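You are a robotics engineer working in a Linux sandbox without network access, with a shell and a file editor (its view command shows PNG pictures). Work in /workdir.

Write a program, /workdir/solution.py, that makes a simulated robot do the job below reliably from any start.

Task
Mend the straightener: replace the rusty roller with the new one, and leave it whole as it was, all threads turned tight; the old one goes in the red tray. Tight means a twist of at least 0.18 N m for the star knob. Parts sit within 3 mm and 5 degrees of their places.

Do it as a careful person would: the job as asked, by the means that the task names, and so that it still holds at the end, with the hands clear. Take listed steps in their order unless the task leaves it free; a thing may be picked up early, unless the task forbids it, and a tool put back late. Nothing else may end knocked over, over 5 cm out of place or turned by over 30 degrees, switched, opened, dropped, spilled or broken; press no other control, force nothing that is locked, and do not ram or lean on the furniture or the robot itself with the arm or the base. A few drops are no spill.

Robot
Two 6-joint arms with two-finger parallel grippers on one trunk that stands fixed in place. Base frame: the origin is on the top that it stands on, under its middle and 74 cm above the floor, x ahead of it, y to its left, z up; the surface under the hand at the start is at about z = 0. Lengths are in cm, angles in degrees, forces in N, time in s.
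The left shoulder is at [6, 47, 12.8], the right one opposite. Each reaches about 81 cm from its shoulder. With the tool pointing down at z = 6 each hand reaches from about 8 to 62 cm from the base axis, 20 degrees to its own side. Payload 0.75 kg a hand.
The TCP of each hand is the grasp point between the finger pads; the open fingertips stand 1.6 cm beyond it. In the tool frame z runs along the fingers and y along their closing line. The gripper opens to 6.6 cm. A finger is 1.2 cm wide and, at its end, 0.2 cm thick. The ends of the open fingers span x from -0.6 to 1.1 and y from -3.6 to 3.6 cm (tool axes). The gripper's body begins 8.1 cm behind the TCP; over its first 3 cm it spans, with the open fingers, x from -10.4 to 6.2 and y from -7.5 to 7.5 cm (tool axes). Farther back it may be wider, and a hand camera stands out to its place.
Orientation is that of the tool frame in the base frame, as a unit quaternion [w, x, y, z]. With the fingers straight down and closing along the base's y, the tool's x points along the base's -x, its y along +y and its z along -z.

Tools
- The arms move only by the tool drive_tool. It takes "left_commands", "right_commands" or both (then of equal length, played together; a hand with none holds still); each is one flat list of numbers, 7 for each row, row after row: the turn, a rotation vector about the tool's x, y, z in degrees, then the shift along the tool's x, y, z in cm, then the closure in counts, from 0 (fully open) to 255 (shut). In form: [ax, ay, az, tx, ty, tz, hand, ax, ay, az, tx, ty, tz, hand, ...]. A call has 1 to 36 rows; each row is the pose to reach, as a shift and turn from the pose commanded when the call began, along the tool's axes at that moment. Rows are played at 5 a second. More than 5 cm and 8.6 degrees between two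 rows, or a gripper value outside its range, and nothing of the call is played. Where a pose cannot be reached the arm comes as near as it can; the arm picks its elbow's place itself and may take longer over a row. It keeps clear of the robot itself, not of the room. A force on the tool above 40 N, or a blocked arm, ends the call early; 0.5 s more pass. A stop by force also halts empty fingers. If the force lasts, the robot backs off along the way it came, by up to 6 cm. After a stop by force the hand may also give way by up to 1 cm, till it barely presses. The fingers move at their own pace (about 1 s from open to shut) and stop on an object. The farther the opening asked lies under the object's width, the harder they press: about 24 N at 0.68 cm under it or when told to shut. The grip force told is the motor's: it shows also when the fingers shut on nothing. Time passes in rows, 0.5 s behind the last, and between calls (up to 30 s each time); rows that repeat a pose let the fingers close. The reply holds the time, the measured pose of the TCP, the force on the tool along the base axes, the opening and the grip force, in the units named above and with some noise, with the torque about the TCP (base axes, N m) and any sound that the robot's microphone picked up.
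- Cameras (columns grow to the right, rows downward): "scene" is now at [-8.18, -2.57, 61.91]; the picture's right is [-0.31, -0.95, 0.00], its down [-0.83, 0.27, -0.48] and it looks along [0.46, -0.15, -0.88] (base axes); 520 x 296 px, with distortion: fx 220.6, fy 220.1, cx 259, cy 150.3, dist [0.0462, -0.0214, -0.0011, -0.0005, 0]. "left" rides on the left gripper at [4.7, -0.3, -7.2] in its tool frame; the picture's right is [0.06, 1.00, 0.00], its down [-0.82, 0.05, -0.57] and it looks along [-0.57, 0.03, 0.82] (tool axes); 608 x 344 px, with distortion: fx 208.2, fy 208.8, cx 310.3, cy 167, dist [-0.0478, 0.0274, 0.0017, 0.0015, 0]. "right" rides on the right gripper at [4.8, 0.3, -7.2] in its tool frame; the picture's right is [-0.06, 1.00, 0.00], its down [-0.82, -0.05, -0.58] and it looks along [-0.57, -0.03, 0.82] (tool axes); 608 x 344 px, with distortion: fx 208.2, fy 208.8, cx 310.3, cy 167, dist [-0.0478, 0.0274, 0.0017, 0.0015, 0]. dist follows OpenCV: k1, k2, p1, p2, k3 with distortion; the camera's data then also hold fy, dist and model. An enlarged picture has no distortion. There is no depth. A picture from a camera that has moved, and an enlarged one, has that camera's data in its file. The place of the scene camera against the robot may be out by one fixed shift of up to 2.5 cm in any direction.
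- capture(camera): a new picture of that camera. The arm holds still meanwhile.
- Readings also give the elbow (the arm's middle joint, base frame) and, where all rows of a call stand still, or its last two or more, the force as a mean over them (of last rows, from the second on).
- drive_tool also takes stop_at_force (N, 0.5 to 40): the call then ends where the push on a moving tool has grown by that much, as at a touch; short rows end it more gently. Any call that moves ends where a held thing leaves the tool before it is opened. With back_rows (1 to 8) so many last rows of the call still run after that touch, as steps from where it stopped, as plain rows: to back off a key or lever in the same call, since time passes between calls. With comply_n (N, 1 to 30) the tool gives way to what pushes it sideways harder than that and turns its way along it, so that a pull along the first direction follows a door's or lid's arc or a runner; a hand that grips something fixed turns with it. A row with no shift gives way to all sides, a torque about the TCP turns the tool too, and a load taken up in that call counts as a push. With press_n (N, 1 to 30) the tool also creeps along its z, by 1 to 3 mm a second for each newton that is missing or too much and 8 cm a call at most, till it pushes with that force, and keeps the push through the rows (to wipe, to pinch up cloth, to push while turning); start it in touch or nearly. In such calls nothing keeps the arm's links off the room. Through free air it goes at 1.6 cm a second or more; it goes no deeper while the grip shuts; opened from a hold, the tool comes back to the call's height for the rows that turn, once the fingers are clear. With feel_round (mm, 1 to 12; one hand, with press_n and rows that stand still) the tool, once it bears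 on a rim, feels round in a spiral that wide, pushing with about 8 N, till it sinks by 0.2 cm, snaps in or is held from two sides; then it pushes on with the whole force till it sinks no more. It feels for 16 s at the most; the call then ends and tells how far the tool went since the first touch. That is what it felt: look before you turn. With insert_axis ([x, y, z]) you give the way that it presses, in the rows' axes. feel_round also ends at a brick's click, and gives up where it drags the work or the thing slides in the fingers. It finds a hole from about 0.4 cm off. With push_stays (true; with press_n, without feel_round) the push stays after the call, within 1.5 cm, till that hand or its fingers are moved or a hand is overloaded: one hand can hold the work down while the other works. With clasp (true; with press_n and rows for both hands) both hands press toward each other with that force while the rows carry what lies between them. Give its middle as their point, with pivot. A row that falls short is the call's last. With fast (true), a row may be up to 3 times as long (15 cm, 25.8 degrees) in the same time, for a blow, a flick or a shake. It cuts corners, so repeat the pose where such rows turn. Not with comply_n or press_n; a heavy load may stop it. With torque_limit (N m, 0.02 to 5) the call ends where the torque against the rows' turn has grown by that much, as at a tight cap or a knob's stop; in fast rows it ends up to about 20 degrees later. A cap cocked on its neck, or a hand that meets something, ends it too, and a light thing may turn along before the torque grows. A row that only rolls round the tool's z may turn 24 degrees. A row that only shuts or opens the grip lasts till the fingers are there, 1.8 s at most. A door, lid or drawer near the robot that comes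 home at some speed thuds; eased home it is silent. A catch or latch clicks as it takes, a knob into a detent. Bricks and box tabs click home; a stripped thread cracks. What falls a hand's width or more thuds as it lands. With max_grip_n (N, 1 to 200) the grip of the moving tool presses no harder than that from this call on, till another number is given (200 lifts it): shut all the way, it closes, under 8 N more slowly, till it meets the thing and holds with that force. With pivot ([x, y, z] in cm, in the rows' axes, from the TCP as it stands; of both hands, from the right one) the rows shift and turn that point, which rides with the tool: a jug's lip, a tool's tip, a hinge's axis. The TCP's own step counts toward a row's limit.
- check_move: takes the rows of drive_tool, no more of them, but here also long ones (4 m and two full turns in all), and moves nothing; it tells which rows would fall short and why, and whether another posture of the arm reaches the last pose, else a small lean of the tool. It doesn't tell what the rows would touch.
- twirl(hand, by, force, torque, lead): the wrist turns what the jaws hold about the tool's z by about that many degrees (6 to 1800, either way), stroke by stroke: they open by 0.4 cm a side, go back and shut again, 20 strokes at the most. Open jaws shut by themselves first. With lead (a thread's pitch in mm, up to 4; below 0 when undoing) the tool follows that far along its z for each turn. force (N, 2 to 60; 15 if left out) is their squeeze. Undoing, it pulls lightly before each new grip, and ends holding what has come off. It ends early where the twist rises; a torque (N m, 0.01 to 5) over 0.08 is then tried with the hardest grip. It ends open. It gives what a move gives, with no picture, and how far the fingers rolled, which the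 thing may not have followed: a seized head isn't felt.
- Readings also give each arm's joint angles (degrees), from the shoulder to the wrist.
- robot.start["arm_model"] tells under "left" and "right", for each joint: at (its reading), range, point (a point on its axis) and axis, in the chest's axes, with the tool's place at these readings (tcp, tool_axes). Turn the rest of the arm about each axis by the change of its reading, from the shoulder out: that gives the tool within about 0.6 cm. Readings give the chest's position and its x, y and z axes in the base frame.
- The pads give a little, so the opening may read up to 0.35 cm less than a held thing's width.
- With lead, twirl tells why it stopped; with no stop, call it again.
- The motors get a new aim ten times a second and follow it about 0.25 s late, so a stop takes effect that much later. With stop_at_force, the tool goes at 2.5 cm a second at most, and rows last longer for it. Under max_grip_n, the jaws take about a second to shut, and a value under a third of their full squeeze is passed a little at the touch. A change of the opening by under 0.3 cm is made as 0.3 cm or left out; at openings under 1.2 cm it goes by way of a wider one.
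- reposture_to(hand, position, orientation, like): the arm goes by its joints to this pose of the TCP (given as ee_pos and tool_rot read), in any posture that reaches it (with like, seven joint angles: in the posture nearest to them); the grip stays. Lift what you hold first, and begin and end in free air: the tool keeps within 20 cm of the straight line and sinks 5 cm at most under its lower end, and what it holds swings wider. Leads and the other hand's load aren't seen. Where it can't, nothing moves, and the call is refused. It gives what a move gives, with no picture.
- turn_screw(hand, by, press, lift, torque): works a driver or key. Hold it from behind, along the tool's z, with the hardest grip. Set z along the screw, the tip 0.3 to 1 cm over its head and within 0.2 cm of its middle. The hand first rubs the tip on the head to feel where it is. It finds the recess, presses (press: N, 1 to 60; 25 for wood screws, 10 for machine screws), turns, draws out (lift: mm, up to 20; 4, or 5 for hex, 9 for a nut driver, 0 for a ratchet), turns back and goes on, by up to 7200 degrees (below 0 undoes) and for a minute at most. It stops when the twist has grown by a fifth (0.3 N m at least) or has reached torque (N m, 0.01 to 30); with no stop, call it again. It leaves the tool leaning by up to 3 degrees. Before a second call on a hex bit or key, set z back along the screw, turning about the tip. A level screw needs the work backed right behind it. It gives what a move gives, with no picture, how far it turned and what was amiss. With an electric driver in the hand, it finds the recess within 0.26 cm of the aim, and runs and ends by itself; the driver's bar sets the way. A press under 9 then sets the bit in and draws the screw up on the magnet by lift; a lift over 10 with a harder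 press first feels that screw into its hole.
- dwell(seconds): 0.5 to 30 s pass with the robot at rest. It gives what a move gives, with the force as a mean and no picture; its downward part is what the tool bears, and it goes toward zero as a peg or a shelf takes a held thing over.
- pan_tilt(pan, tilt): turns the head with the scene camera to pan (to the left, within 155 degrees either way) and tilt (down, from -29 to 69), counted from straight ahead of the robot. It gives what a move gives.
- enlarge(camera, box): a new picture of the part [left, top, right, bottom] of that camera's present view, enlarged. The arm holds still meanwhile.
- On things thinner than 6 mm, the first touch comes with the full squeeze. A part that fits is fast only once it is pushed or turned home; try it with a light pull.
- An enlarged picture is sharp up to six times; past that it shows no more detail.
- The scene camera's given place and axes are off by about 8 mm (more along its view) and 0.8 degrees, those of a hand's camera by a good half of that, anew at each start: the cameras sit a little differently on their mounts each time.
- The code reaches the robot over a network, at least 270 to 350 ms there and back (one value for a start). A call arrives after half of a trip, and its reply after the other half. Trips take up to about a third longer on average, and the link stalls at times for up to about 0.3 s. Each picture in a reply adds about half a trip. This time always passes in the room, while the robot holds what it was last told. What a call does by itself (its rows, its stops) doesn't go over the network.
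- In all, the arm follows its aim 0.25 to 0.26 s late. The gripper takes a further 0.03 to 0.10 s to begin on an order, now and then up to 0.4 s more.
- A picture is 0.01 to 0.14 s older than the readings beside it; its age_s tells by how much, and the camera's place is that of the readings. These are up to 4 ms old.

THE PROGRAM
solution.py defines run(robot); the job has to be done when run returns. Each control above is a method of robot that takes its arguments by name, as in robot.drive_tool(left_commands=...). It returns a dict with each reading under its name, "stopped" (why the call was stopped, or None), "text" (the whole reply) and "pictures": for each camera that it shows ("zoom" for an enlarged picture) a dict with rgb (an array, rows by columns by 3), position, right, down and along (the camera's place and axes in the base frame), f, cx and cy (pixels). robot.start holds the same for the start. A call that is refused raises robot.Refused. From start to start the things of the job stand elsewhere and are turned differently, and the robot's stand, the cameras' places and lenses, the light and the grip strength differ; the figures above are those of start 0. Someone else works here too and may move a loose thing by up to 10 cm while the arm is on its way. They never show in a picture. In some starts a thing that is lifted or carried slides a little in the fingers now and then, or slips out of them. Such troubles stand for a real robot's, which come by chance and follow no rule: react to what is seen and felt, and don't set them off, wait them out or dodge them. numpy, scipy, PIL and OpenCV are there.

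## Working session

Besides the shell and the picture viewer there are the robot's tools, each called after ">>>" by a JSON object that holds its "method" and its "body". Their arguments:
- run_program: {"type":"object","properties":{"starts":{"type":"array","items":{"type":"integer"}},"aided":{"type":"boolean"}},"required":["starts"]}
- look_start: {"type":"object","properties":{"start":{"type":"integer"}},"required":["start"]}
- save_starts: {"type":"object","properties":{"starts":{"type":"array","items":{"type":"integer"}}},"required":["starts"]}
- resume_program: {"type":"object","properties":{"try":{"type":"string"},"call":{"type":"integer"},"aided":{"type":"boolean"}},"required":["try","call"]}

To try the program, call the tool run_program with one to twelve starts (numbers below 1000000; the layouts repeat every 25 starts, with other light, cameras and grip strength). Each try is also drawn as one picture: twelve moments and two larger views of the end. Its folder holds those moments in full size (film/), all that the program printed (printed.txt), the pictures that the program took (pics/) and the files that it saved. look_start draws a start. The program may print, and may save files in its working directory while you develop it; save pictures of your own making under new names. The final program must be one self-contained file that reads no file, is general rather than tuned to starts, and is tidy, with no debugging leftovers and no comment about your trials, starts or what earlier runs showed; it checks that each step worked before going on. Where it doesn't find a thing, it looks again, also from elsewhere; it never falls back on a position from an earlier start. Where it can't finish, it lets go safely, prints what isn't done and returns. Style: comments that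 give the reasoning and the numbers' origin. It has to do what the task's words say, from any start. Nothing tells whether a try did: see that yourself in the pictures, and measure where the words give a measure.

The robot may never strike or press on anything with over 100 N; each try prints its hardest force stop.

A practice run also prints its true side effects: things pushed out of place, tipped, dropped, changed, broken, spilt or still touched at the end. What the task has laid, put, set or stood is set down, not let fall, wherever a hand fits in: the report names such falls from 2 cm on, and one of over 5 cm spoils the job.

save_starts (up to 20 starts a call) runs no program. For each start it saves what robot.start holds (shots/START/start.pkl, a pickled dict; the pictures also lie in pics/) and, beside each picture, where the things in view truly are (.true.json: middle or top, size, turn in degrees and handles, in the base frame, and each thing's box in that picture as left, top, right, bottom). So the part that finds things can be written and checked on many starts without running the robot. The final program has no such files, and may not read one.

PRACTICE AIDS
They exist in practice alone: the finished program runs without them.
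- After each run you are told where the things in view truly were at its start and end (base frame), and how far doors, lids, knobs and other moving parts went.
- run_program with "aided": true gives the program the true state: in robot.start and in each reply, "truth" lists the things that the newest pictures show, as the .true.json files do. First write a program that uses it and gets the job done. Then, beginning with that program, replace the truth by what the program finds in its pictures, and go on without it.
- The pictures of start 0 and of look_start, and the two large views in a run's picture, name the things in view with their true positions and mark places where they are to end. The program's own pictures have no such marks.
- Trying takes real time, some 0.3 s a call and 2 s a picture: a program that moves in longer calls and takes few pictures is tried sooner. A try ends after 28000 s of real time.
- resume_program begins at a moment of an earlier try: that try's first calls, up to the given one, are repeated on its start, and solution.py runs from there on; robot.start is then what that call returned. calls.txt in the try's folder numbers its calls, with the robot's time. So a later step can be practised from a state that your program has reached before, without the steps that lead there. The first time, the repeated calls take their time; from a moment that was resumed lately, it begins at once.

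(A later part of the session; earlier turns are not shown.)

```bash
cd /workdir && cat src/e_bench.py src/f_sight.py
```

```text
# ---------------------------------------------------------------- the bench

class Thing:
    """Something that stands loose. place is its frame; yaws are the turns at which it looks
    different; step is the cell size for searching it, and share how much of its outline must fit."""

    def __init__(self, name, model, yaws, step, share=0.5):
        self.name, self.model, self.yaws, self.step, self.share = name, model, yaws, step, share
        self.radius = np.linalg.norm(model.corners[:, :2], axis=1).max()
        self.round = self.radius < 3  # the knobs, the collar and the rollers
        self.outline = np.insert(model.edges[0].places, 2, 0, axis=1)
        self.place, self.fallen = None, False

    def upright(self):
        return lean(self.place) < 7  # a level thing is seen at 2 degrees or less


class Grip(namedtuple("Grip", "frame pinch opening width headings slant", defaults=[range(0, 360, 15), 180])):
    """A way of taking a part. The point pinch of the tool's frame goes to the origin of frame, which
    lies in the part's. The hand points down that frame's z axis at one of the headings, and may
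    slant about the fingers' closing line. The fingers come at opening, and then read width."""

    def grasp(self, place, heading, slant=0):
        return (place @ self.frame @ pointing_down((0, 0, 0), heading)
                @ pose(turn=rot([0, slant, 0])) @ pose(np.negative(self.pinch)))


class Part(Thing):
    """A thing that is handled, by the first of its grips unless it has fallen over.

    seat is its frame in the straightener, and it comes off its pin when raised by travel. held is
    its frame in the tool's while it is carried. Fallen over, it is sought by its shape, in all of
    the turns in which it may come to rest.
    """

    def __init__(self, name, model, yaws, step, shape, turns, *grips):
        super().__init__(name, model, yaws, step)
        self.shape, self.turns, self.grips, self.grip = shape, turns, grips, grips[0]
        self.middle = model.corners[:, 2].max() / 2 * UP
        self.seat, self.travel, self.held = None, 0.0, None

    def belongs(self, pin, height, pin_top):
        self.seat, self.travel = pose((*pin, height)), pin_top - height
        return self

    def resting(self, turn):
        """Its frame when it lies so turned on the bench, with its middle over the origin."""
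        return pose(-np.r_[(turn @ self.middle)[:2], (self.shape.corners @ turn[2]).min()], turn)


def tilted(tilts, ways, spins=(0,)):
    return [rot_z(way) @ rot([0, tilt, 0]) @ rot_z(spin) for tilt, way, spin in product(tilts, ways, spins)]


# The pads' middle lies 0.3 cm toward the camera from the TCP, and that is where parts are taken,
# but for the knobs, which have to be on the wrist's axis. The fingertips end 0.22 cm or more above
# what a part stands on.

def new_knob(name, stud):
    turns = tilted((0, 180), [0], (0, 20, 40)) + tilted((45, 90, 135), range(0, 360, 36), (0, 30))
    return Part(name, knob_model(), range(0, 60, 10), 0.2, knob_shape(), turns,
                Grip(pose(1.5 * UP), (0, 0, 0.7), 4.8, 3.32)).belongs(stud, KNOB_SEAT, STUD_TOP)


def new_plate():
    """It is taken by its handle; on edge, by its faces; and on its back, across its width."""
    def grip(at, side, opening, width, depth):
        return Grip(pose(at, rot([0, side, 0])), (0.35, 0, depth), opening, width, (90, 270), 30)

    return Part("bridge plate", plate_model(), range(0, 360, 4), 0.5,
                plate_shape(), tilted((0, 40, -40, 90, -90, 140, -140, 180), range(0, 360, 6)),
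                grip(1.75 * UP, 0, 3.4, 1.36, 0.7), grip((2.2, 0, 0.3), 90, 3.0, 0.55, 1.0),
                grip((-2.0, 0, 0.3), -90, 3.0, 0.55, 1.0), grip((0.1, 0, 0.3), 180, 6.6, 5.95, 0.9)
                ).belongs((0, 0), PLATE_SEAT, STUD_TOP)


def new_collar():
    return Part("collar", collar_model(), [0], 0.14, collar_shape(), [np.eye(3)] + tilted((45, 90), range(0, 360, 40)),
                Grip(pose(0.62 * UP), (0.3, 0, 1.2), 3.4, 1.99))


def new_roller(name, rusty):
    return Part(name, roller_model(rusty), [0], 0.18, roller_shape(rusty), [np.eye(3)] + tilted((45, 90), range(0, 360, 40)),
                Grip(pose(1.25 * UP), (0.3, 0, 0.7), 5.4, 3.95))


def hand_points(tool, opening, load=None):
    """Points all over the body of a hand, and all over its fingers and what they hold."""
    tips = Fingers(opening).points()
    if load:
        tips = np.vstack([tips, carry(load.held, np.vstack([load.model.corners, load.outline]))])
    return carry(tool, HAND_BODY), carry(tool, tips)


class Bench:
    """What is known to stand where, and the room that this leaves for a hand."""

    def __init__(self, arms):
        self.stand = stand_model([arm.chain.shoulder for arm in arms])
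        self.straightener, self.open_axle = None, None
        self.leaflet = Thing("leaflet", leaflet_model(), range(-60, 61, 2), 0.7, 0.4)
        self.tray = Thing("red tray", tray_model(), range(-90, 90, 6), 0.5, 0.2)  # its label breaks the outline
        self.knobs = [new_knob(name, stud) for name, stud in zip(("first star knob", "second star knob"), STUDS)]
        self.plate, self.collar = new_plate(), new_collar()
        self.rusty, self.spare = new_roller("rusty roller", True), new_roller("new roller", False)
        self.things = [self.leaflet, self.tray, *self.knobs, self.plate, self.collar, self.rusty, self.spare]

    def shift(self, by):
        self.straightener = by @ self.straightener
        for thing in self.things:
            if thing.place is not None:
                thing.place = by @ thing.place

    def seat(self, part):
        return self.straightener @ part.seat

    def seated(self, part, slack=0.3):
        """Whether a part is on its pin and down. The task allows 0.3 cm and 5 degrees."""
        if part.place is None or part.seat is None:
            return False
        offset = inverse(self.seat(part)) @ part.place
        return length(offset[:3, 3]) < slack and lean(offset) < 5 and (
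            part is not self.plate or abs(bearing(offset[:3, 0])) < 5 and lean(offset) < 1.6)

    def in_tray(self, part):
        x, y, z = carry(inverse(self.tray.place) @ part.place, part.middle)
        return abs(x) < 4.5 and abs(y) < 5.5 and z < 4

    def model(self, without=None):
        """The straightener as it now is. A seated plate counts to it, for its long, sharp edges."""
        return straightener_model(without is not self.plate and self.seated(self.plate), self.open_axle)

    def loose(self, without=None):
        """Models and frames of the things that the straightener's model does not cover."""
        return [(thing.model, thing.place) for thing in self.things
                if thing.place is not None and thing is not without
                and not (thing is self.plate and self.seated(thing))]

    def bodies(self, without=None):
        return [(self.model(without), self.straightener), (self.stand, np.eye(4))] + self.loose(without)

    def distance(self, points, without=None):
        return min(model.distance(frame, points) for model, frame in self.bodies(without))

    def room(self, tool, opening, load=None, without=None):
        """The least gap around a hand. Fingers and load are placed by sight and may pass 0.7 cm
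        closer than the body, whose shape is known only roughly."""
        body, tips = hand_points(tool, opening, load)
        return min(self.distance(body, without), self.distance(tips, without) + 0.7)

    def best_pose(self, arm, poses, opening, without, lift, least=0.3):
        """Of tool poses that the arm reaches, also when lifted, the one that is most upright,
        faces outward and has room, least cm at any rate; None if there is none."""
        def awkwardness(tool):
            return (180 - lean(tool)) / 6 + abs(wrap(heading_of(tool) - arm.outward(tool))) / 70

        best, lowest = None, np.inf
        for tool in sorted(poses, key=awkwardness):
            if awkwardness(tool) >= lowest:
                break
            room = min(self.room(frame, opening, None, without) for frame in (tool, raised(tool, lift)))
            cost = awkwardness(tool) + 2.5 * max(0, 3 - room)
            if room > least and cost < lowest and arm.reaches(tool) and arm.reaches(raised(tool, lift)):
                best, lowest = tool, cost
        return best

    def route(self, arm, goal, opening):
        """Poses that lead to goal by a short way with room all along: an A* search through stops
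        scattered over the arm's range. Near an end that lies close to something, less room will do."""
        start = arm.tool()
        line = arm.between(start, goal, 1.5)
        stops = [start, goal] + [raised(end, by) for end in (start, goal) for by in (2, 4, 7)]
        for along, swing, span, height, turn, spin in np.random.default_rng(0).random((400, 6)):
            outward = arm.outward(line[int(along * len(line))]) + 24 * swing - 12
            stops.append(pose(arm.place_at(outward, 15 + 40 * span, 6 + 20 * height),
                              rot_z(80 * spin - 40) @ line[int(turn * len(line))][:3, :3]))
        places, headings = np.array([stop[:3, 3] for stop in stops]), np.array([heading_of(stop) for stop in stops])
        ways = np.linalg.norm(places[:, None] - places, axis=2) + np.abs(wrap(headings[:, None] - headings)) / 6
        ends = [(end[:3, 3], self.room(end, opening, arm.load) - 0.3) for end in (start, goal)]
        reached = cache(lambda k: k < 2 or arm.reaches(stops[k]))

        def height(frame):
            return np.vstack(hand_points(frame, opening, arm.load))[:, 2].min()

        def clear(frame, room):
            return height(frame) > lowest and self.room(frame, opening, arm.load) > min(
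                room, *(own + 0.25 * length(frame[:3, 3] - at) for at, own in ends))

        lowest = min(1.3, height(start), height(goal)) - 0.3

        for room in (2.8, 2.0, 1.2, 0.5):
            queue, done = [(0, 0, [0])], set()
            while queue:
                _, way, path = heappop(queue)
                last = path[-1]
                if last in done or last and not (reached(last) and all(
                        clear(frame, room) for frame in reversed(arm.between(stops[path[-2]], stops[last], 1.5)))):
                    continue
                if last == 1:
                    return [stops[k] for k in path[1:]]
                done.add(last)
                for k in set(range(len(stops))) - done:
                    heappush(queue, (way + ways[last, k] + ways[k, 1], way + ways[last, k] + 3, path + [k]))
        raise Trouble(f"there is no way through for the {arm.name} hand")

    def free_places(self, arm, part, heir):
        """Places where the held part could stand on the bench; first those that are near its seat and
        within easy reach, 48 cm, of this arm and of heir, the one that is to take it up again.

        The bench surely extends from the arms' feet to the leaflet. A gap of 3 cm around the part
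        lets the fingers in.
        """
        ideal = pose((*self.seat(part)[:2, 3], 0), levelled(arm.tool() @ part.held)[:3, :3])
        turns = (0,) if part.round else (0, -25, 25, -50, 50, -90, 90)
        places = [turned(pose((x, y, 0), ideal[:3, :3]), turn)
                  for x in np.arange(-2, 41, 2) for y in np.arange(-56, 57, 2) for turn in turns]
        places.sort(key=lambda place: apart(place, ideal) + sum(max(0, one.span(place) - 48) ** 2 for one in (arm, heir)))
        gap = 3 if part.round else 1.8
        for place in places:
            points = carry(place, part.outline + 0.5 * UP)
            if 20 < arm.span(place) < 54 and points[:, 0].min() > -5 and self.distance(points) > gap:
                yield place


# ---------------------------------------------------------------- finding things

Find = namedtuple("Find", "fit place whole")


class Sight:
    """Keeps the bench's record true to what the cameras show."""

    HEAD_POSES = [(0, 64), (-35, 60), (35, 60), (0, 40)]  # the first takes in all between the arms

    def __init__(self, bench, head):
        self.bench, self.head = bench, head

    def covers(self, eye, bodies):
        to_camera = inverse(eye.camera())
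        return eye.covers() + [(model, to_camera @ frame) for model, frame in bodies]

    def find_straightener(self):
        """Find the straightener with the scene camera, whose own place is then reckoned from it."""
        model, head = straightener_model(), self.head
        freedom = [0.6, 0.6, 3, 1.5, 1.5, 2]  # the camera is off by 0.8 degrees and up to 2.5 cm
        for pan, tilt in self.HEAD_POSES:
            head.turn(pan, tilt)
            view, camera = head.look(), head.camera()
            for guess in search(view, camera, model, np.array([20.0, 0, 0]), 36, level_stances(range(0, 360, 4)), 0.6):
                fit = fit_model([view], model, inverse(camera) @ guess, 2, freedom)
                if fit.share > 0.5 and model.has_colour(view, fit.frame):
                    fit = fit_model([view, head.look_at(fit.frame[:3, 3], 13)], model, fit.frame, 0.5, freedom)
                    seen = levelled(camera @ fit.frame)
                    self.bench.straightener = raised(seen, -seen[2, 3])
                    head.learn(self.bench.straightener @ inverse(fit.frame))
                    return view
        raise Trouble("the straightener is not to be seen")

    def orient(self, arm, view, without=None, afresh=False):
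        """Learn the arm's true pose from the straightener in its picture; tells whether it showed.

        From one pose to the next the readings' error changes by a degree and a few millimetres.
        Afresh it may be 6 degrees, and the scene camera's 2.5 cm come on top.
        """
        bench = self.bench
        model = bench.model(without)
        covers = self.covers(arm, bench.bodies(without)[1:] + ([(without.model, without.place)] if without else []))

        def fit_from(place, reach, turn, shift):
            return fit_model([view], model, inverse(arm.camera()) @ place, reach, [turn] * 3 + [shift] * 3,
                             pose(carry(inverse(place), arm.tool()[:3, 3])), covers)

        if afresh:
            stances = level_stances(bearing(bench.straightener[:3, 0]) + np.arange(-10, 11, 2))
            places = search(view, arm.camera(), model, bench.straightener[:3, 3], 7, stances, 0.4, arm.covers())
            places += [bench.straightener @ pose((0, along, 0)) for along in (-2.5, 0, 2.5)]
            fits = [fit_from(place, 7, 3, 1.5) for place in places]
        else:
            fits = [fit_from(bench.straightener, 2.5, 1, 0.4)]
            if fits[0].share < 0.7:
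                fits.append(fit_from(bench.straightener, 6, 1.5, 0.6))
        fit = max(fits, key=lambda fit: fit.count)
        if fit.count > 100 and fit.share > 0.52:
            arm.learn(bench.straightener @ inverse(fit.frame))
            return True
        return False

    def recognises(self, eye, thing, view, fit, covers):
        """Whether a fit shows enough of the thing, in its colour, and not inside something else."""
        body = carry(eye.camera() @ fit.frame, np.vstack([thing.model.tints[0].points - 0.3 * UP, 0.8 * thing.outline + 0.5 * UP]))
        return (fit.share > thing.share and fit.count > 20 and thing.model.has_colour(view, fit.frame, covers)
                and self.bench.distance(body, thing) > -0.1)

    def guesses(self, eye, thing, view, covers, radius, heights):
        """Frames at which to try the thing: near its last known place, then all around. A wide
        search is repeated around each hit, where other edges of the thing may be on the skyline."""
        def near(centre, radius, count):
            return search(view, eye.camera(), thing.model, centre, radius, level_stances(thing.yaws), thing.step, covers, count)

        if thing.place is None:
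            centre, radius = self.bench.straightener[:2, 3], 45
        else:
            centre = thing.place[:2, 3]
            yield from near(thing.place[:3, 3], 1.2, 1)
        for height in heights:
            for rough in near(np.r_[centre, height], radius, 3):
                yield from near(rough[:3, 3], 6 * thing.step, 1)

    def spot(self, eye, thing, view, radius=14, heights=(0,)):
        """Look for a thing in a picture and note its place; tells whether it was found."""
        covers = self.covers(eye, self.bench.bodies(thing))
        # From afar the size of a thing says little about its height, and its outline about its tilt.
        freedom = [0.3, 0.3, 4, 1, 1, 0.2] if eye is self.head else [3, 3, 4, 1, 1, 0.6]
        for guess in self.guesses(eye, thing, view, covers, radius, heights):
            guess = inverse(eye.camera()) @ guess
            reach = np.degrees(2.5 * thing.step / length(guess[:3, 3]))
            fit = fit_model([view], thing.model, guess, reach, freedom, covers=covers)
            if thing.round and fit.share > 0.35 and thing.model.has_colour(view, fit.frame, covers):
                close = eye.look_at(carry(fit.frame, UP), thing.radius + 1)
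                fit = fit_model([close], thing.model, fit.frame, reach / 2, freedom, covers=covers)
            if self.recognises(eye, thing, view, fit, covers):
                thing.place, thing.fallen = eye.camera() @ fit.frame, False
                return True
        return False

    def grounded(self, eye, part, place):
        """The place of a fallen part, or None where it would float or lie inside something.

        The outline of a small part tells little about its distance, and from above about its lean.
        So it is moved along the line of sight onto the bench or the straightener's base, and is
        laid flat there if it is nearly so and leans on nothing.
        """
        bench, middle = self.bench, carry(place, part.middle)
        corners = carry(place, [*part.shape.corners, part.middle])
        lowest = corners[:, 2].min()
        floor = BASE_TOP if lowest > 1 and (np.abs(carry(inverse(bench.straightener), middle)[:2]) < BASE_HALF).all() else 0
        if part.round and abs(lowest - floor) < 1.5:
            turn, ray = place[:3, :3], middle - eye.camera()[:3, 3]
            if abs(turn[2, 2]) > 0.93 and bench.distance(carry(place, part.outline + part.middle), part) > 0.3:
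                turn = rot(np.degrees(np.cross(turn[:, 2], UP * np.sign(turn[2, 2])))) @ turn
            middle = middle + ray * (floor + carry(part.resting(turn), part.middle)[2] - middle[2]) / ray[2]
            place = pose(middle - turn @ part.middle, turn)
        elif lowest < floor - 1.5 or part.round and bench.distance(corners, part) > 0.6:
            return None
        return place if bench.distance([middle], part) > 0.2 else None

    def spot_fallen(self, eye, part, view, centre):
        """Like spot, for a part that may lie anyhow within 14 cm of centre, also on the straightener."""
        camera, covers = eye.camera(), self.covers(eye, self.bench.bodies(part))

        def finds_near(rough, turns):
            """Fits with their places, and the share of their edges that fit, hidden ones counted too."""
            middle = carry(rough, part.middle)
            seen = carry(inverse(camera), middle)
            if view.contains(seen):
                close = eye.look_at(seen, part.radius + 5)
                for turn in turns:
                    fit = fit_model([close], part.shape, inverse(camera) @ pose(middle - turn @ part.middle, turn),
                                    np.degrees(3.5 * part.step / length(seen)), [20, 20, 20, 1, 1, 1], pose(part.middle), covers)
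                    place = self.grounded(eye, part, camera @ fit.frame)
                    if fit.share > 0.52 and place is not None and part.shape.has_colour(close, fit.frame, covers):
                        yield Find(fit, place, fit.count / sum(len(marks[0]) for marks in part.shape.marks(fit.frame)))

        finds = list(finds_near(part.place, [part.place[:3, :3]])) if part.fallen else []
        stances = [part.resting(turn) for turn in part.turns]
        for height in (0, BASE_TOP, KNOB_SEAT) if not finds else ():
            for rough in search(view, camera, part.shape, np.r_[centre, height], 14, stances, part.step, covers):
                turns = [turn for turn in part.turns if part.round or abs(turn[:, 1] @ rough[:3, 1]) > 0.999]
                finds += [find for find in finds_near(rough, turns) if find.whole > 0.24]  # a glimpse will not do
            if any(find.whole > 0.6 for find in finds):
                break
        if finds:
            part.place, part.fallen = max(finds, key=lambda find: find.fit.count * find.fit.share).place, True
        return bool(finds)

    def inspect(self, arm, view=None):
        """Measure how the part sits in the fingers. It can slide and swing between the pads, but
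        they keep it centred and square across."""
        part = arm.load
        to_camera = inverse(arm.mount)
        if part.round:
            view = arm.look_at(carry(to_camera @ part.held, UP), part.radius + 0.9)
        view = view or arm.look()
        knob = part in self.bench.knobs  # a knob's lobes may stand anyhow
        best = None
        for slide in ((0, 0, 0), (0, 0, 0.5), (0.5, 0, 0), (-0.5, 0, 0), (0, 0, 1), (0, 0, -0.5)):
            for yaw in part.yaws if knob else [0]:
                held = pose(slide) @ turned(part.held, yaw)
                fit = fit_model([view], part.model, to_camera @ held, 4, [1, 8, 10 if knob else 2, 0.5, 0.2, 0.5],
                                inverse(held) @ pose(part.grip.pinch), [arm.fingers()])
                if best is None or fit.count > best.count:
                    best = fit
            if best.share > 0.7:
                break
        if best.share < 0.45:
            return False
        part.held = arm.mount @ best.frame
        return True

    def find_rusty(self, eye, view):
        """With the plate off, note on which axle the rusty roller sits, with its collar."""
        bench = self.bench

        def rust(axle):
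            frame = inverse(eye.camera()) @ bench.straightener @ pose((*axle, ROLLER_SEAT))
            return bench.rusty.model.colour_share(view, frame, self.covers(eye, bench.bodies()))

        axle = max(AXLES, key=rust)
        if rust(axle) < 0.65:
            return False
        bench.open_axle = axle
        for part, height in ((bench.rusty, ROLLER_SEAT), (bench.spare, ROLLER_SEAT), (bench.collar, COLLAR_SEAT)):
            part.belongs(axle, height, AXLE_TOP)
        bench.rusty.place, bench.collar.place = bench.seat(bench.rusty), bench.seat(bench.collar)
        return True
```

```bash
cd /workdir && cat src/g_hands.py
```

```text
# ---------------------------------------------------------------- handling parts

class Hands:
    """Takes parts up and puts them down, one arm at a time while the other rests."""

    HOVER = 5.0  # the hand looks from this far above a grasp; it also lifts a roller off its axle
    LEAN = 56  # the hand leans no farther from straight down

    def __init__(self, bench, sight, arms):
        self.bench, self.sight, self.arms = bench, sight, arms
        self.oriented = set()

    def nearest(self, *frames):
        return min(self.arms, key=lambda arm: max(arm.span(frame) for frame in frames))

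    def withdraw(self, but=None):
        for arm in self.arms:
            if arm is not but and length(arm.tool()[:3, 3] - arm.rest[:3, 3]) > 6:
                self.follow(arm, arm.rest)

    def travel(self, arm, goal, opening=None):
        self.withdraw(but=arm)
        self.follow(arm, goal, opening)

    def follow(self, arm, goal, opening=None):
        if opening:
            arm.set_opening(opening)
        route = self.bench.route(arm, goal, max(opening or 0, arm.reading("grip_width")))
        arm.recall(goal)
        if not arm.move(*route):
            raise Mishap("the hand met something on its way")

    def viewpoint(self, arm, frame, height, headings=range(0, 360, 30)):
        """A tool pose from which the camera looks down on a place, or None."""
        poses = [pointing_down(np.r_[frame[:2, 3], height], heading) @ pose(turn=rot([0, slant, 0]))
                 for heading in headings for slant in (0, -15, -30, 15)]
        return self.bench.best_pose(arm, poses, arm.FULL_OPENING, None, 0)

    def acquaint(self, arm):
        """Before an arm's first work: find its camera's mount, and its error against the straightener."""
        if arm in self.oriented:
            return
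        bench, calibrated = self.bench, arm.calibrate()
        stud = min((bench.seat(knob) for knob in bench.knobs), key=arm.span)
        inward = bearing(bench.straightener[:2, 3] - stud[:2, 3])
        for height, turn in ((16, 0), (20, 20), (14, -20), (24, 0)):
            self.travel(arm, pointing_down(np.r_[stud[:2, 3], height], inward + turn))
            calibrated = calibrated or arm.calibrate()
            if calibrated and self.sight.orient(arm, arm.look(), afresh=True):
                break
        else:
            raise Trouble(f"the {arm.name} hand's camera does not make out the straightener")
        if not self.oriented:
            # The arm knows where it is better than the scene camera does, so all is moved to suit it.
            shift = pose(np.r_[arm.read_tool()[:2, 3] - arm.tool()[:2, 3], 0])
            bench.shift(shift)
            for eye in (arm, self.sight.head):
                eye.learn(shift @ eye.camera())
        self.oriented.add(arm)

    def glance(self, arm, thing, heights, fallen):
        view = arm.look()
        self.sight.orient(arm, view, thing)
        return (self.sight.spot(arm, thing, view, heights=heights)
                or fallen and self.sight.spot_fallen(arm, thing, view, thing.place[:2, 3]))

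    def locate(self, arm, thing):
        """Find a thing near where it was: from where the hand is, from higher up and from other
        sides, and then with the scene camera. A part may have fallen, also onto the straightener."""
        handled = isinstance(thing, Part)
        heights = (0, BASE_TOP, COLLAR_SEAT, KNOB_SEAT) if handled else (0,)
        if self.glance(arm, thing, heights, thing.fallen):
            return
        outward = arm.outward(thing.place)
        for turn in (0, 110, -110):
            goal = self.viewpoint(arm, thing.place, 17, outward + turn + np.array([0, -25, 25]))
            if goal is not None:
                self.travel(arm, goal, arm.FULL_OPENING if handled else None)
                if self.glance(arm, thing, heights, handled):
                    return
        self.travel(arm, arm.rest)
        self.survey(thing, heights)

    def survey(self, thing, heights=(0,)):
        """Find a thing with the scene camera. A part that has been handled may have rolled away."""
        sight, head = self.sight, self.sight.head
        centre = (self.bench.straightener if thing.place is None else thing.place)[:2, 3]
        areas = [centre, *circle(centre, 22, 6)[0]] if isinstance(thing, Part) and thing.held is not None else []
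        for pan, tilt in sight.HEAD_POSES:
            head.turn(pan, tilt)
            wide, to_camera = head.look(), inverse(head.camera())
            if (sight.spot(head, thing, head.look_at(carry(to_camera, (*centre, 0)), 18), 18, heights)
                    or sight.spot(head, thing, wide, 45)
                    or any(sight.spot_fallen(head, thing, head.look_at(carry(to_camera, (*area, 0)), 16), area)
                           for area in areas if wide.contains(carry(to_camera, (*area, 0))))):
                return
        raise Trouble(f"the {thing.name} is not to be found")

    def stance(self, part, way=None):
        """The frame by which a part is grasped: level if it is nearly so. A round part is spun so
        that its y axis lies along a way, or else is level."""
        place = self.bench.seat(part) if self.bench.seated(part) else part.place
        place = levelled(place) if part.upright() else place
        if part.round:
            return aligned(place, np.cross(UP, place[:3, 2]) + (0, 0.01, 0) if way is None else way)
        return place

    def direct_grasp(self, arm, part):
        """A grasp from above, with which an upright part can go straight to its place; or None."""
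        if not part.upright():
            return None
        part.grip = grip = part.grips[0]
        headings = grip.headings
        if part is self.bench.plate:  # it cannot be turned round in the hand, and has to go back on
            seat = self.bench.seat(part)
            headings = [min(headings, key=lambda heading: abs(wrap(heading + bearing(seat[:3, 0]) - arm.outward(seat))))]
        slants = (0,) if part in self.bench.knobs else (0, -10, 10, -20, 20, -30, 30)
        return self.bench.best_pose(arm, [grip.grasp(self.stance(part), heading, slant) for heading in headings
                                          for slant in slants], grip.opening, part, self.HOVER)

    def any_grasp(self, arm, part):
        """The grasp that comes nearest to the top of a part, however it lies; or None. A grasp for
        which the fingertips would have to go through the bench is taken a little higher."""
        stance = self.stance(part)
        floor = carry(stance, part.shape.corners)[:, 2].min()
        floor = floor if floor < 0.8 else 0
        for least, grip in product((1.3, 0.3), part.grips):
            for slant in range(0, grip.slant + 1, 5):
                poses = []
                for heading, side in product(grip.headings, (-1, 1)):
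                    tool = grip.grasp(stance, heading, side * slant)
                    body, tips = (points[:, 2].min() - floor for points in hand_points(tool, grip.opening))
                    rise = max(0, 0.2 - tips)
                    if lean(tool) > 180 - self.LEAN and body + rise > 1 and rise < 0.9 and rise * abs(tool[2, 1]) < 0.15:
                        poses.append(raised(tool, rise))
                grasp = self.bench.best_pose(arm, poses, grip.opening, part, self.HOVER, least)
                if grasp is not None:
                    part.grip = grip
                    return grasp
        return None

    def taker(self, arm, part):
        """The arm that can take a part, the given one for choice, and how it chooses its grasp."""
        others = sorted(self.arms, key=lambda other: other.span(part.place))
        for taker, choose in [(arm, self.direct_grasp)] + [(other, self.any_grasp) for other in others]:
            if choose(taker, part) is not None:
                return taker, choose
        raise Trouble(f"no hand gets at the {part.name}")

    @staticmethod
    def short_of(grasp):
        """A pose 3 cm short of a grasp: above it, or behind it if one finger lies under the part."""
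        return raised(grasp, 3) if abs(grasp[2, 1]) < 0.3 else grasp @ pose(-3 * UP)

    def surround(self, arm, part, choose):
        """Bring the open fingers around a part, following it if it has been moved."""
        for _ in range(5):
            stance, planned = self.stance(part), choose(arm, part)
            if planned is None:
                break
            self.travel(arm, raised(planned, self.HOVER), part.grip.opening)
            self.locate(arm, part)
            grasp = self.stance(part, stance[:3, 1]) @ inverse(stance) @ planned
            if apart(grasp, planned) < 1.8:
                if apart(arm.tool(), raised(grasp, self.HOVER)) > 2.8:  # the part had to be seen from elsewhere
                    self.travel(arm, raised(grasp, self.HOVER), part.grip.opening)
                    self.sight.orient(arm, arm.look(), part)
                if not arm.move(self.short_of(grasp), grasp, stride=1.2, stop_at_force=25):
                    raise Mishap("the fingers met something")
                return arm.settle(grasp, part.grip.pinch, yaw=3 if part.round else 0.6)
        raise Mishap(f"the {part.name} is not where it was seen")

    def clasp(self, arm, part):
        arm.grip(0)
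        if not arm.holds(part):
            raise Mishap(f"the fingers missed the {part.name}")

    def lift(self, arm, part):
        """Raise a clasped part straight up, off its pin if it may be on one."""
        part.held = inverse(arm.tool()) @ part.place
        height = (part.travel if self.bench.seated(part, 1.2) or not part.upright() else 0) + 1.5
        arm.load, part.place = part, None
        if not arm.move(raised(arm.tool(), height), stride=0.6):
            self.release(arm, part)
            raise Mishap(f"the {part.name} sticks")
        if lean(part.held) > 145:  # its top faces the camera
            self.sight.inspect(arm)

    def placing(self, arm, place, lift, hold=None):
        """A tool pose that puts the held part at a place; a round part may have any turn there.
        hold is the tool's pose against the place, if the part is not to stand upright on it."""
        part = arm.load
        hold = inverse(part.held) if hold is None else hold
        spins = range(0, 360, 15) if part.round else (0,)
        return self.bench.best_pose(arm, [turned(place, spin) @ hold for spin in spins], part.grip.opening, part, lift)

    def lower(self, arm, goal, beyond):
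        """Lower the hand to goal and then by steps up to beyond cm farther, until it is borne.
        Each step that it does not follow adds some 10 N; friction alone shows as 5 N at most."""
        for depth in np.arange(0, beyond + 0.01, 0.3):
            aim = raised(goal, -depth)
            stopped = not arm.move(aim, stride=0.6, touching=True, stop_at_force=25)
            if stopped or arm.miss(aim)[5] < -0.22 or arm.reading("contact_force")[2] > 12:
                return

    def release(self, arm, part):
        arm.ease()
        part.place = arm.tool() @ part.held
        part.fallen = not part.upright()
        arm.grip(part.grip.opening)
        arm.move(self.short_of(arm.tool()), raised(arm.tool(), self.HOVER), stride=1.5)

    def set_down(self, arm, goal):
        self.travel(arm, raised(goal, 1.5))
        self.lower(arm, raised(goal, 0.2), 1.5)
        self.release(arm, arm.load)

    def park(self, arm, heir=None):
        """Put the held part on a free spot of the bench, as upright as the hand can lean. From one
        lean to the other it turns by 80 degrees, so a part on its back is righted in two goes."""
        part = arm.load
        held = aligned(part.held, (0, 1, 0)) if part.round else part.held
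        for tilt in sorted(range(-180, 180, 5), key=abs):
            hold = part.resting(rot([0, tilt, 0])) @ inverse(held)
            if lean(hold) > 180 - self.LEAN and carry(hold, HAND_BODY)[:, 2].min() > 1:
                for place in self.bench.free_places(arm, part, heir or arm):
                    goal = self.placing(arm, place, self.HOVER, hold)
                    if goal is not None and self.bench.room(goal, part.grip.opening) > 2.8:
                        return self.set_down(arm, goal)
        raise Trouble(f"there is no room for the {part.name}")

    def put_in_tray(self, arm):
        tray = self.bench.tray
        for _ in range(4):
            floor = raised(levelled(tray.place), TRAY_FLOOR)
            goal = self.placing(arm, floor, 7)
            if goal is None:
                raise Trouble("the hand does not get into the tray")
            self.travel(arm, raised(goal, 15))  # from lower down the near wall is out of the picture
            self.locate(arm, tray)
            if length(tray.place[:2, 3] - floor[:2, 3]) < 1.2:
                return self.set_down(arm, goal)
        raise Mishap("the tray does not stay where it was seen")

    def line_up(self, arm, goal):
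        """Hold the part just above its pin, by sight of both; gives the tool's pose for the seat."""
        part = arm.load
        self.travel(arm, raised(goal, part.travel + 1.5))
        view = arm.look()
        if not self.sight.inspect(arm, view):
            raise Mishap(f"the {part.name} sits askew in the fingers")
        seat = self.bench.seat(part)
        if part.round:  # the plate hides the straightener
            self.sight.orient(arm, view)
            seat = pose(seat[:3, 3], levelled(arm.tool() @ part.held)[:3, :3])
        return seat @ inverse(part.held)

    def put_on(self, arm):
        """Slide the held part down over its pin."""
        part = arm.load
        goal = self.placing(arm, self.bench.seat(part), self.HOVER)
        if goal is None:
            raise Trouble(f"the hand does not get the {part.name} to its place")
        # A hole takes its pin from 0.2 cm off. If two tries by sight fail, it is sought round about.
        for offset in [(0, 0), (0, 0), *circle((0, 0), 0.25, 6)[0]]:
            goal = shifted(self.line_up(arm, goal), (*offset, 0))
            above = raised(goal, part.travel + 0.3)
            arm.move(above, stride=0.8)
            arm.settle(above, part.held[:3, 3], tilt=0.5, yaw=3 if part.round else 0.2)
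            # 0.55 cm down the pin shows whether it has entered, and costs 20 N if it has not.
            entered = raised(goal, part.travel - 0.55)
            arm.move(entered, stride=0.3, touching=True)
            if arm.miss(entered)[5] > -0.3:
                self.lower(arm, goal, 0.6)
                self.sight.inspect(arm)
                part.place = shifted(arm.tool() @ part.held, (*np.negative(offset), 0))
                if self.bench.seated(part):
                    return self.release(arm, part)
                part.place = None
            arm.move(raised(arm.tool(), above[2, 3] + 1 - arm.tool()[2, 3]), stride=0.6)
        raise Trouble(f"the {part.name} does not go onto its place")

    def recover(self, arm):
        """After a mishap: get the hand up and empty, and note where a lost part must have fallen."""
        if arm.load and not arm.holds(arm.load):
            fallen = levelled(arm.tool() @ arm.load.held)
            arm.load.place, arm.load = raised(fallen, -fallen[2, 3]), None
        if not arm.load:
            arm.grip(np.clip(arm.reading("grip_width") + 1.2, 3.4, arm.FULL_OPENING))
        if arm.tool()[2, 3] < 16:
            arm.move(self.short_of(arm.tool()), raised(arm.tool(), max(4, 12 - arm.tool()[2, 3])), stride=1.0)
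        if arm.load:
            self.park(arm)
```

```bash
cd /workdir && cat src/h_job.py src/z_run.py; cat devhead.py e.py e3.py
```

```text
# ---------------------------------------------------------------- the knobs' threads

class Threads:
    """Turns the knobs in strokes of the wrist, letting go to turn back."""

    PITCH = 0.125  # an M8 thread
    FULL_TURN = 2016  # degrees, for the 0.7 cm by which a stud reaches into its knob
    CLEAR = 4.5  # an opening that clears the lobes
    TWIST = 0.28  # N m: the task's 0.18, and 0.1 for the noise of the reading

    def __init__(self, bench, sight, hands):
        self.bench, self.sight, self.hands = bench, sight, hands
        self.tight = set()

    def sweep(self, arm, knob):
        """The longest range of headings through which the hand can turn over the knob."""
        seat = pose(self.bench.seat(knob)[:3, 3])
        headings = arm.outward(seat) + np.arange(-150, 151, 15)  # the wrist rolls 175 degrees either way
        clear = [self.bench.room(knob.grip.grasp(seat, heading), knob.grip.opening, None, knob) > 1 for heading in headings]
        run = max((list(group) for free, group in groupby(zip(clear, headings), key=lambda pair: pair[0]) if free),
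                  key=len, default=[])
        if len(run) < 5:
            raise Trouble(f"there is no room to turn the {knob.name}")
        return run[0][1], run[-1][1]

    def swing(self, arm, heading):
        outward = arm.outward(arm.tool())
        arm.roll(heading - outward - wrap(heading_of(arm.tool()) - outward))

    def regrip(self, arm, knob, heading, undone):
        """Take the knob anew at a heading, when it has been undone by so many degrees."""
        arm.grip(self.CLEAR)
        self.swing(arm, heading)
        knob.place = raised(self.bench.seat(knob), self.PITCH * np.clip(undone, 0, self.FULL_TURN) / 360)
        arm.settle(knob.grip.grasp(pose(knob.place[:3, 3]), heading), knob.grip.pinch, across=0.1, height=0.2, tilt=1, yaw=6)
        self.hands.clasp(arm, knob)

    def comes_off(self, arm):
        """Pull lightly. A free knob comes along for the 6 N or less of the arm's own friction;
        on its thread it holds against 15 to 30 N, and the hand gives 0.3 cm at the most."""
        start = arm.tool()
        for height in (0.75, 1.1, 1.4):
            arm.move(raised(start, height), touching=True)
            if arm.reading("contact_force")[2] < -11:
                break
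            if arm.tool()[2, 3] - start[2, 3] > 0.5:
                return True
        arm.ease()
        return False

    def unscrew(self, arm, knob):
        """With the fingers around the knob, turn it until it is free in them."""
        self.tight.discard(knob)
        low, high = self.sweep(arm, knob)
        undone = (knob.place[2, 3] - self.bench.seat(knob)[2, 3]) / self.PITCH * 360
        undone = undone if undone > 700 else 0
        while undone < 2 * self.FULL_TURN:
            self.regrip(arm, knob, low, undone)
            arm.roll(high - low, self.PITCH * (high - low) / 360)
            undone += high - low
            if undone > self.FULL_TURN - 360 and self.comes_off(arm):
                knob.place = pose(carry(arm.tool(), knob.grip.pinch) - knob.grip.frame[:3, 3])
                return
        raise Trouble(f"the {knob.name} does not come off")

    def screw_on(self, arm):
        knob = arm.load
        low, high = self.sweep(arm, knob)
        seat = self.bench.seat(knob)
        goal = self.hands.placing(arm, seat, self.hands.HOVER)
        for _ in range(5):
            self.hands.line_up(arm, goal)
            self.swing(arm, high)
            start = pose(seat[:3, 3], levelled(arm.tool() @ knob.held)[:3, :3]) @ inverse(knob.held)
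            above = raised(start, knob.travel + 0.3)
            arm.move(above, stride=0.8)
            arm.settle(above, knob.held[:3, 3])
            self.hands.lower(arm, raised(start, knob.travel - 0.1), 0.6)
            arm.roll(low - high, -0.1, pace=15, torque_limit=0.15)
            if not self.comes_off(arm):
                return self.run_down(arm, knob, low, high)
        raise Trouble(f"the {knob.name} does not take the thread")

    def run_down(self, arm, knob, low, high):
        """Turn the knob, which has been on its thread for a stroke at most, until it is tight."""
        frictions = []
        for undone in np.arange(self.FULL_TURN - (high - low), -self.FULL_TURN, low - high):
            self.regrip(arm, knob, high, undone)
            if not arm.roll(low - high, -self.PITCH * (high - low) / 360, pace=15, torque_limit=0.1):
                frictions.append(arm.twist())
            elif self.tighten(arm, knob, high, undone, np.median(frictions or 0.15)):
                return
        raise Trouble(f"the {knob.name} does not get tight")

    def tighten(self, arm, knob, heading, undone, friction):
        """Turn on in steps of 3 degrees, about 0.07 N m each, until the wrist gives enough twist
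        beyond its own friction. The pads hold best at some point within a lobe's 60 degrees."""
        self.regrip(arm, knob, heading, undone)
        for _ in range(25):
            arm.roll(-3)
            if arm.twist() - friction > self.TWIST:
                self.tight.add(knob)
                arm.grip(self.CLEAR)
                arm.move(raised(arm.tool(), self.hands.HOVER), stride=1.5)
                return True
        return False

    def fastened(self, knob):
        return knob in self.tight and self.bench.seated(knob)


# ---------------------------------------------------------------- the job

class Job:
    def __init__(self, robot):
        link = Link(robot)
        self.arms = [Arm(link, side) for side in ("right", "left")]
        self.bench = Bench(self.arms)
        self.sight = Sight(self.bench, Head(link))
        self.hands = Hands(self.bench, self.sight, self.arms)
        self.threads = Threads(self.bench, self.sight, self.hands)

    def look_around(self):
        bench, sight = self.bench, self.sight
        view = sight.find_straightener()
        for part in (bench.plate, *bench.knobs):
            part.place = bench.seat(part)
        for thing in (bench.leaflet, bench.tray, bench.spare):
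            if not sight.spot(sight.head, thing, view):
                self.hands.survey(thing)
        for arm in self.arms:  # a hand may begin 1 cm from the leaflet, which leans away from it
            if bench.room(arm.tool(), arm.FULL_OPENING) < 6:
                arm.move(raised(arm.tool(), 8))

    def bring(self, arm, part, put, arrived):
        """Take a part, put it somewhere and look whether it has arrived; after a mishap, again.
        A part that the arm cannot take from above is first stood on a free spot."""
        hands = self.hands
        for _ in range(10):
            taker, choose = hands.taker(arm, part)
            try:
                hands.acquaint(taker)
                hands.surround(taker, part, choose)
                if part in self.bench.knobs and self.bench.seated(part, 0.9):
                    self.threads.unscrew(taker, part)
                else:
                    hands.clasp(taker, part)
                hands.lift(taker, part)
                if choose == hands.direct_grasp:
                    put(arm)
                else:
                    hands.park(taker, arm)
            except Mishap as mishap:
                print(f"Trying again: {mishap}.")
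                hands.recover(taker)
            hands.locate(taker, part)
            if arrived(part):
                return
        raise Trouble(f"the {part.name} did not get to its place")

    def take_off(self, part):
        self.bring(self.hands.nearest(part.place), part, self.hands.park,
                   lambda part: part.upright() and part.place[2, 3] < 1)

    def put_back(self, part):
        self.bring(self.hands.nearest(part.place, self.bench.seat(part)), part, self.hands.put_on, self.bench.seated)

    def fasten(self, knob):
        self.bring(self.hands.nearest(self.bench.seat(knob)), knob, self.threads.screw_on, self.threads.fastened)

    def find_rusty(self):
        bench = self.bench
        arm = self.hands.nearest(bench.straightener)
        for height in (15, 20, 12):
            self.hands.travel(arm, self.hands.viewpoint(arm, bench.straightener, height), arm.FULL_OPENING)
            view = arm.look()
            if self.sight.orient(arm, view) and self.sight.find_rusty(arm, view):
                return
        raise Trouble("no roller looks rusty")

    def discard_rusty(self):
        bench = self.bench
        self.bring(self.hands.nearest(bench.rusty.place, bench.tray.place), bench.rusty, self.hands.put_in_tray, bench.in_tray)

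    def check_tray(self):
        bench = self.bench
        self.hands.withdraw()
        self.hands.survey(bench.tray)
        self.hands.survey(bench.rusty, (TRAY_FLOOR, 0))
        if not bench.in_tray(bench.rusty):
            self.discard_rusty()

    def attempt(self, step):
        """Do a step; if it is broken off, free the hands and begin it again."""
        for _ in range(3):
            try:
                return step()
            except Mishap as mishap:
                print(f"Beginning the step again: {mishap}.")
                for arm in self.arms:
                    self.hands.recover(arm)
        raise Trouble("the step was broken off three times")

    def steps(self):
        bench = self.bench
        first, second = bench.knobs
        return [("find the things", self.look_around),
                ("take off the second knob", lambda: self.take_off(second)),
                ("take off the first knob", lambda: self.take_off(first)),
                ("take off the bridge plate", lambda: self.take_off(bench.plate)),
                ("find the rusty roller", self.find_rusty),
                ("take off its collar", lambda: self.take_off(bench.collar)),
                ("put the rusty roller in the red tray", self.discard_rusty),
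                ("put on the new roller", lambda: self.put_back(bench.spare)),
                ("put back the collar", lambda: self.put_back(bench.collar)),
                ("put back the bridge plate", lambda: self.put_back(bench.plate)),
                ("screw on the first knob", lambda: self.fasten(first)),
                ("screw on the second knob", lambda: self.fasten(second)),
                ("see that the rusty roller is still in the tray", self.check_tray)]


def run(robot):
    job = Job(robot)
    steps = job.steps()
    for done, (_, step) in enumerate(steps):
        try:
            job.attempt(step)
        except (Trouble, Mishap) as reason:
            print(f"Stopped: {reason}. Not done: {'; '.join(name for name, _ in steps[done:])}.")
            break
    else:
        print("The straightener is mended, and the rusty roller lies in the red tray.")
    for arm in job.arms:
        try:
            if arm.load or arm.closure == 255 or arm.tool()[2, 3] < 9:
                job.hands.recover(arm)
            job.hands.follow(arm, arm.rest)
        except (Trouble, Mishap) as reason:
            print(f"The {arm.name} hand is not back at rest: {reason}.")


import pickle as _pk, traceback as _tb
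np.set_printoptions(precision=2,suppress=True,linewidth=200)
_LOG=[];_S={'t':0,'truth':[],'depth':0}
_call=Link.call
def extra(o): return [l for l in o['text'].split('\n') if not l.startswith(('left','right','chest','head','time'))]
def _logged(self,name,**k):
    o=_call(self,name,**k);_LOG.append((name,k,o))
    if 'time' in o: _S['t']=o['time']
    if o.get('truth'): _S['truth']=o['truth']
    if name not in('capture','enlarge'):
        e=[l for l in extra(o) if l.strip()]
        if o.get('stopped') or any('sound' in l.lower() or 'heard' in l.lower() or 'short' in l.lower() for l in e): P('!!',o.get('stopped'),e)
    return o
Link.call=_logged
_TF=open('trace.txt','w')
def P(*a): print(f"[{len(_LOG)} {_S['t']:.0f}s]"+' '*_S['depth'],*a,flush=True,file=_TF)
def _dump(robot): _pk.dump((robot.start,_LOG),open('log.pkl','wb'))
def tru(name,near=None):
    name='star knob' if 'knob' in name else name
    c=[t for t in _S['truth'] if t['name']==name]
    if near is not None and len(c)>1: c=[min(c,key=lambda t:length(np.array(t.get('centre',t.get('top')))[:2]-near[:2]))]
    return [(t.get('centre',t.get('top')),t['yaw'],t.get('tilt')) for t in c]
def fp(T): return None if T is None else f"{T[:3,3]} r{rot_vector(T[:3,:3])}"
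def ft(a): T=a.tool();return f"{T[:3,3]} h{heading_of(T):.1f} lean{np.degrees(T[:2,2])} F{np.array(a.reading('contact_force'))} M{np.array(a.reading('wrist_torque'))} w{a.reading('grip_width')}"
def fh(p): return f"{p.held[:3,3]} axis{np.degrees(p.held[:2,2])} yaw{bearing(p.held[:3,0]):.1f}"
def trace(cls,name,after):
    f=getattr(cls,name)
    def g(self,*a,**k):
        _S['depth']+=1
        try: r=f(self,*a,**k)
        finally: _S['depth']-=1
        P(name,after(self,r,*a,**k));return r
    setattr(cls,name,g)
def _rel(s,p): return None if p.place is None else (inverse(s.bench.straightener)@p.place)
trace(Sight,'orient',lambda s,r,arm,*a,**k:f"{arm.name} {r} turn{arm.error_turn} shift{arm.error_shift}")
trace(Sight,'spot',lambda s,r,eye,th,*a,**k:f"{eye.name} {th.name} {r} {fp(th.place)} rel {fp(_rel(s,th))} true {tru(th.name,None if th.place is None else th.place[:3,3])}")
trace(Sight,'inspect',lambda s,r,arm,*a,**k:f"{arm.load.name} {r} held {fh(arm.load)} rel {fp(inverse(s.bench.straightener)@arm.tool()@arm.load.held)} true {tru(arm.load.name,arm.tool()[:3,3])}")
trace(Arm,'settle',lambda s,r,goal,point=(0,0,0),**k:f"miss{s.miss(goal,point)} {ft(s)}")
trace(Arm,'calibrate',lambda s,r:f"{s.name} {r}")
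trace(Hands,'follow',lambda s,r,arm,goal,*a:f"{arm.name} miss{arm.miss(goal)} {ft(arm)}")
trace(Hands,'clasp',lambda s,r,arm,p:f"{p.name} {ft(arm)}")
trace(Hands,'lower',lambda s,r,arm,goal,b:f"miss{arm.miss(goal)} {ft(arm)}")
trace(Hands,'release',lambda s,r,arm,p:f"{p.name} at {fp(p.place)}")
trace(Threads,'comes_off',lambda s,r,arm:f"{r} {ft(arm)}")
trace(Arm,'roll',lambda s,r,angle,*a,**k:f"{angle:.0f} {r} {ft(s)}")
_mv=Arm.move
def _move(self,*g,**k):
    r=_mv(self,*g,**k)
    if k.get('touching'): P('  touch',r,f"miss{self.miss(g[-1])} {ft(self)}")
    return r
Arm.move=_move
_ST=[]
def _snap(cls,name):
    f=getattr(cls,name)
    def g(self,eye,*a,**k):
        b=self.bench;ref=lambda x: ('thing',x.name) if isinstance(x,Thing) else ('view',[i for i,(n,kw,o) in enumerate(_LOG) if any(p['rgb'] is x.rgb for p in o.get('pictures',{}).values())][-1]) if isinstance(x,View) else x
        st=dict(f=name,k=len(_LOG),eye=eye.name,a=[ref(x) for x in a],kw=k,M=b.straightener,open=b.open_axle,things={t.name:{q:v for q,v in t.__dict__.items() if q in('place','seat','travel','held')} for t in b.things},
                e={q:v for q,v in eye.__dict__.items() if q in('mount','error_turn','error_shift','given','correction','lessons')},load=getattr(eye,'load',None) and eye.load.name)
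        _ST.append(st);st['r']=f(self,eye,*a,**k);return st['r']
    setattr(cls,name,g)
for _n in('orient','spot','inspect','find_rusty'): _snap(Sight,_n)
def _dump(robot):
    _pk.dump((robot.start,_LOG),open('log.pkl','wb'));_pk.dump(_ST,open('states.pkl','wb'))
trace(Threads,'tighten',lambda s,r,arm,k,h,u,f:f"{r} undone {u} friction {f:.2f}")

def run(robot):
    job=Job(robot)
    try:
        for name,f in job.steps():
            P('=====',name);job.attempt(f)
        P('ALL DONE');print('ALL DONE')
    except Exception as e:
        P(_tb.format_exc());print('FAILED',name,repr(e))
    _dump(robot)

# dev only: let go of the load in the middle of a carry
_DROP={'arm':None}
_drive=Arm.drive
def _dropping(self,rows,**k):
    d=_DROP.get('at')
    if d is not None and self.load and self.load.name==_DROP['part'] and _DROP.get('armed') and not k:
        R=np.array(rows,float).reshape(-1,7);T=self.read_tool()
        far=np.array([length((T[:3,:3]@r[3:6])[:2]) for r in R])
        if far.max()>d:
            i=int(np.argmax(far>d));R=R[:i+3];R[max(i-1,0):,6]=max(0,round(255*(1-(self.load.grip.width+1.0)/6.6)));_DROP['at']=None
            P('DROP',self.load.name,'at',carry(T,R[i,3:6]));rows=R.ravel()
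    return _drive(self,rows,**k)
Arm.drive=_dropping
_follow=Hands.follow
def _fol(self,arm,*a,**k):
    _DROP['armed']=True
    try: return _follow(self,arm,*a,**k)
    finally: _DROP['armed']=False
Hands.follow=_fol
def plan_drop(part,distance): _DROP.update(part=part.name,at=distance)
def seed_of(robot): return int(robot.start['pictures']['scene']['rgb'].astype(np.int64).sum()%100000)

trace(Sight,'spot_fallen',lambda s,r,eye,th,*a,**k:f"{eye.name} {th.name} {r} mid {carry(inverse(s.bench.straightener)@th.place,th.middle)} lean {lean(th.place):.0f} true {tru(th.name,th.place[:3,3])}")
trace(Hands,'any_grasp',lambda s,r,arm,p:f"{arm.name} {p.name} "+('None' if r is None else f"{r[:3,3]} lean {180-lean(r):.0f} grip {[g is p.grip for g in p.grips].index(True)}"))
trace(Hands,'set_down',lambda s,r,arm,g:f"lean {180-lean(g):.0f}")
def run(robot):
    job=Job(robot);b=job.bench;rng=np.random.default_rng(seed_of(robot))
    parts=[None,b.knobs[1],b.knobs[0],b.plate,None,b.collar,b.rusty,b.spare,b.collar,b.plate,b.knobs[0],b.knobs[1],None]
    try:
        for (name,f),part in zip(job.steps(),parts):
            _DROP['at']=None
            if part and rng.random()<0.5: plan_drop(part,rng.uniform(2,9));print('drop planned:',name)
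            P('=====',name);job.attempt(f)
        P('ALL DONE');print('ALL DONE')
    except Exception as e:
        P(_tb.format_exc());print('FAILED',name,repr(e))
    _dump(robot)
```

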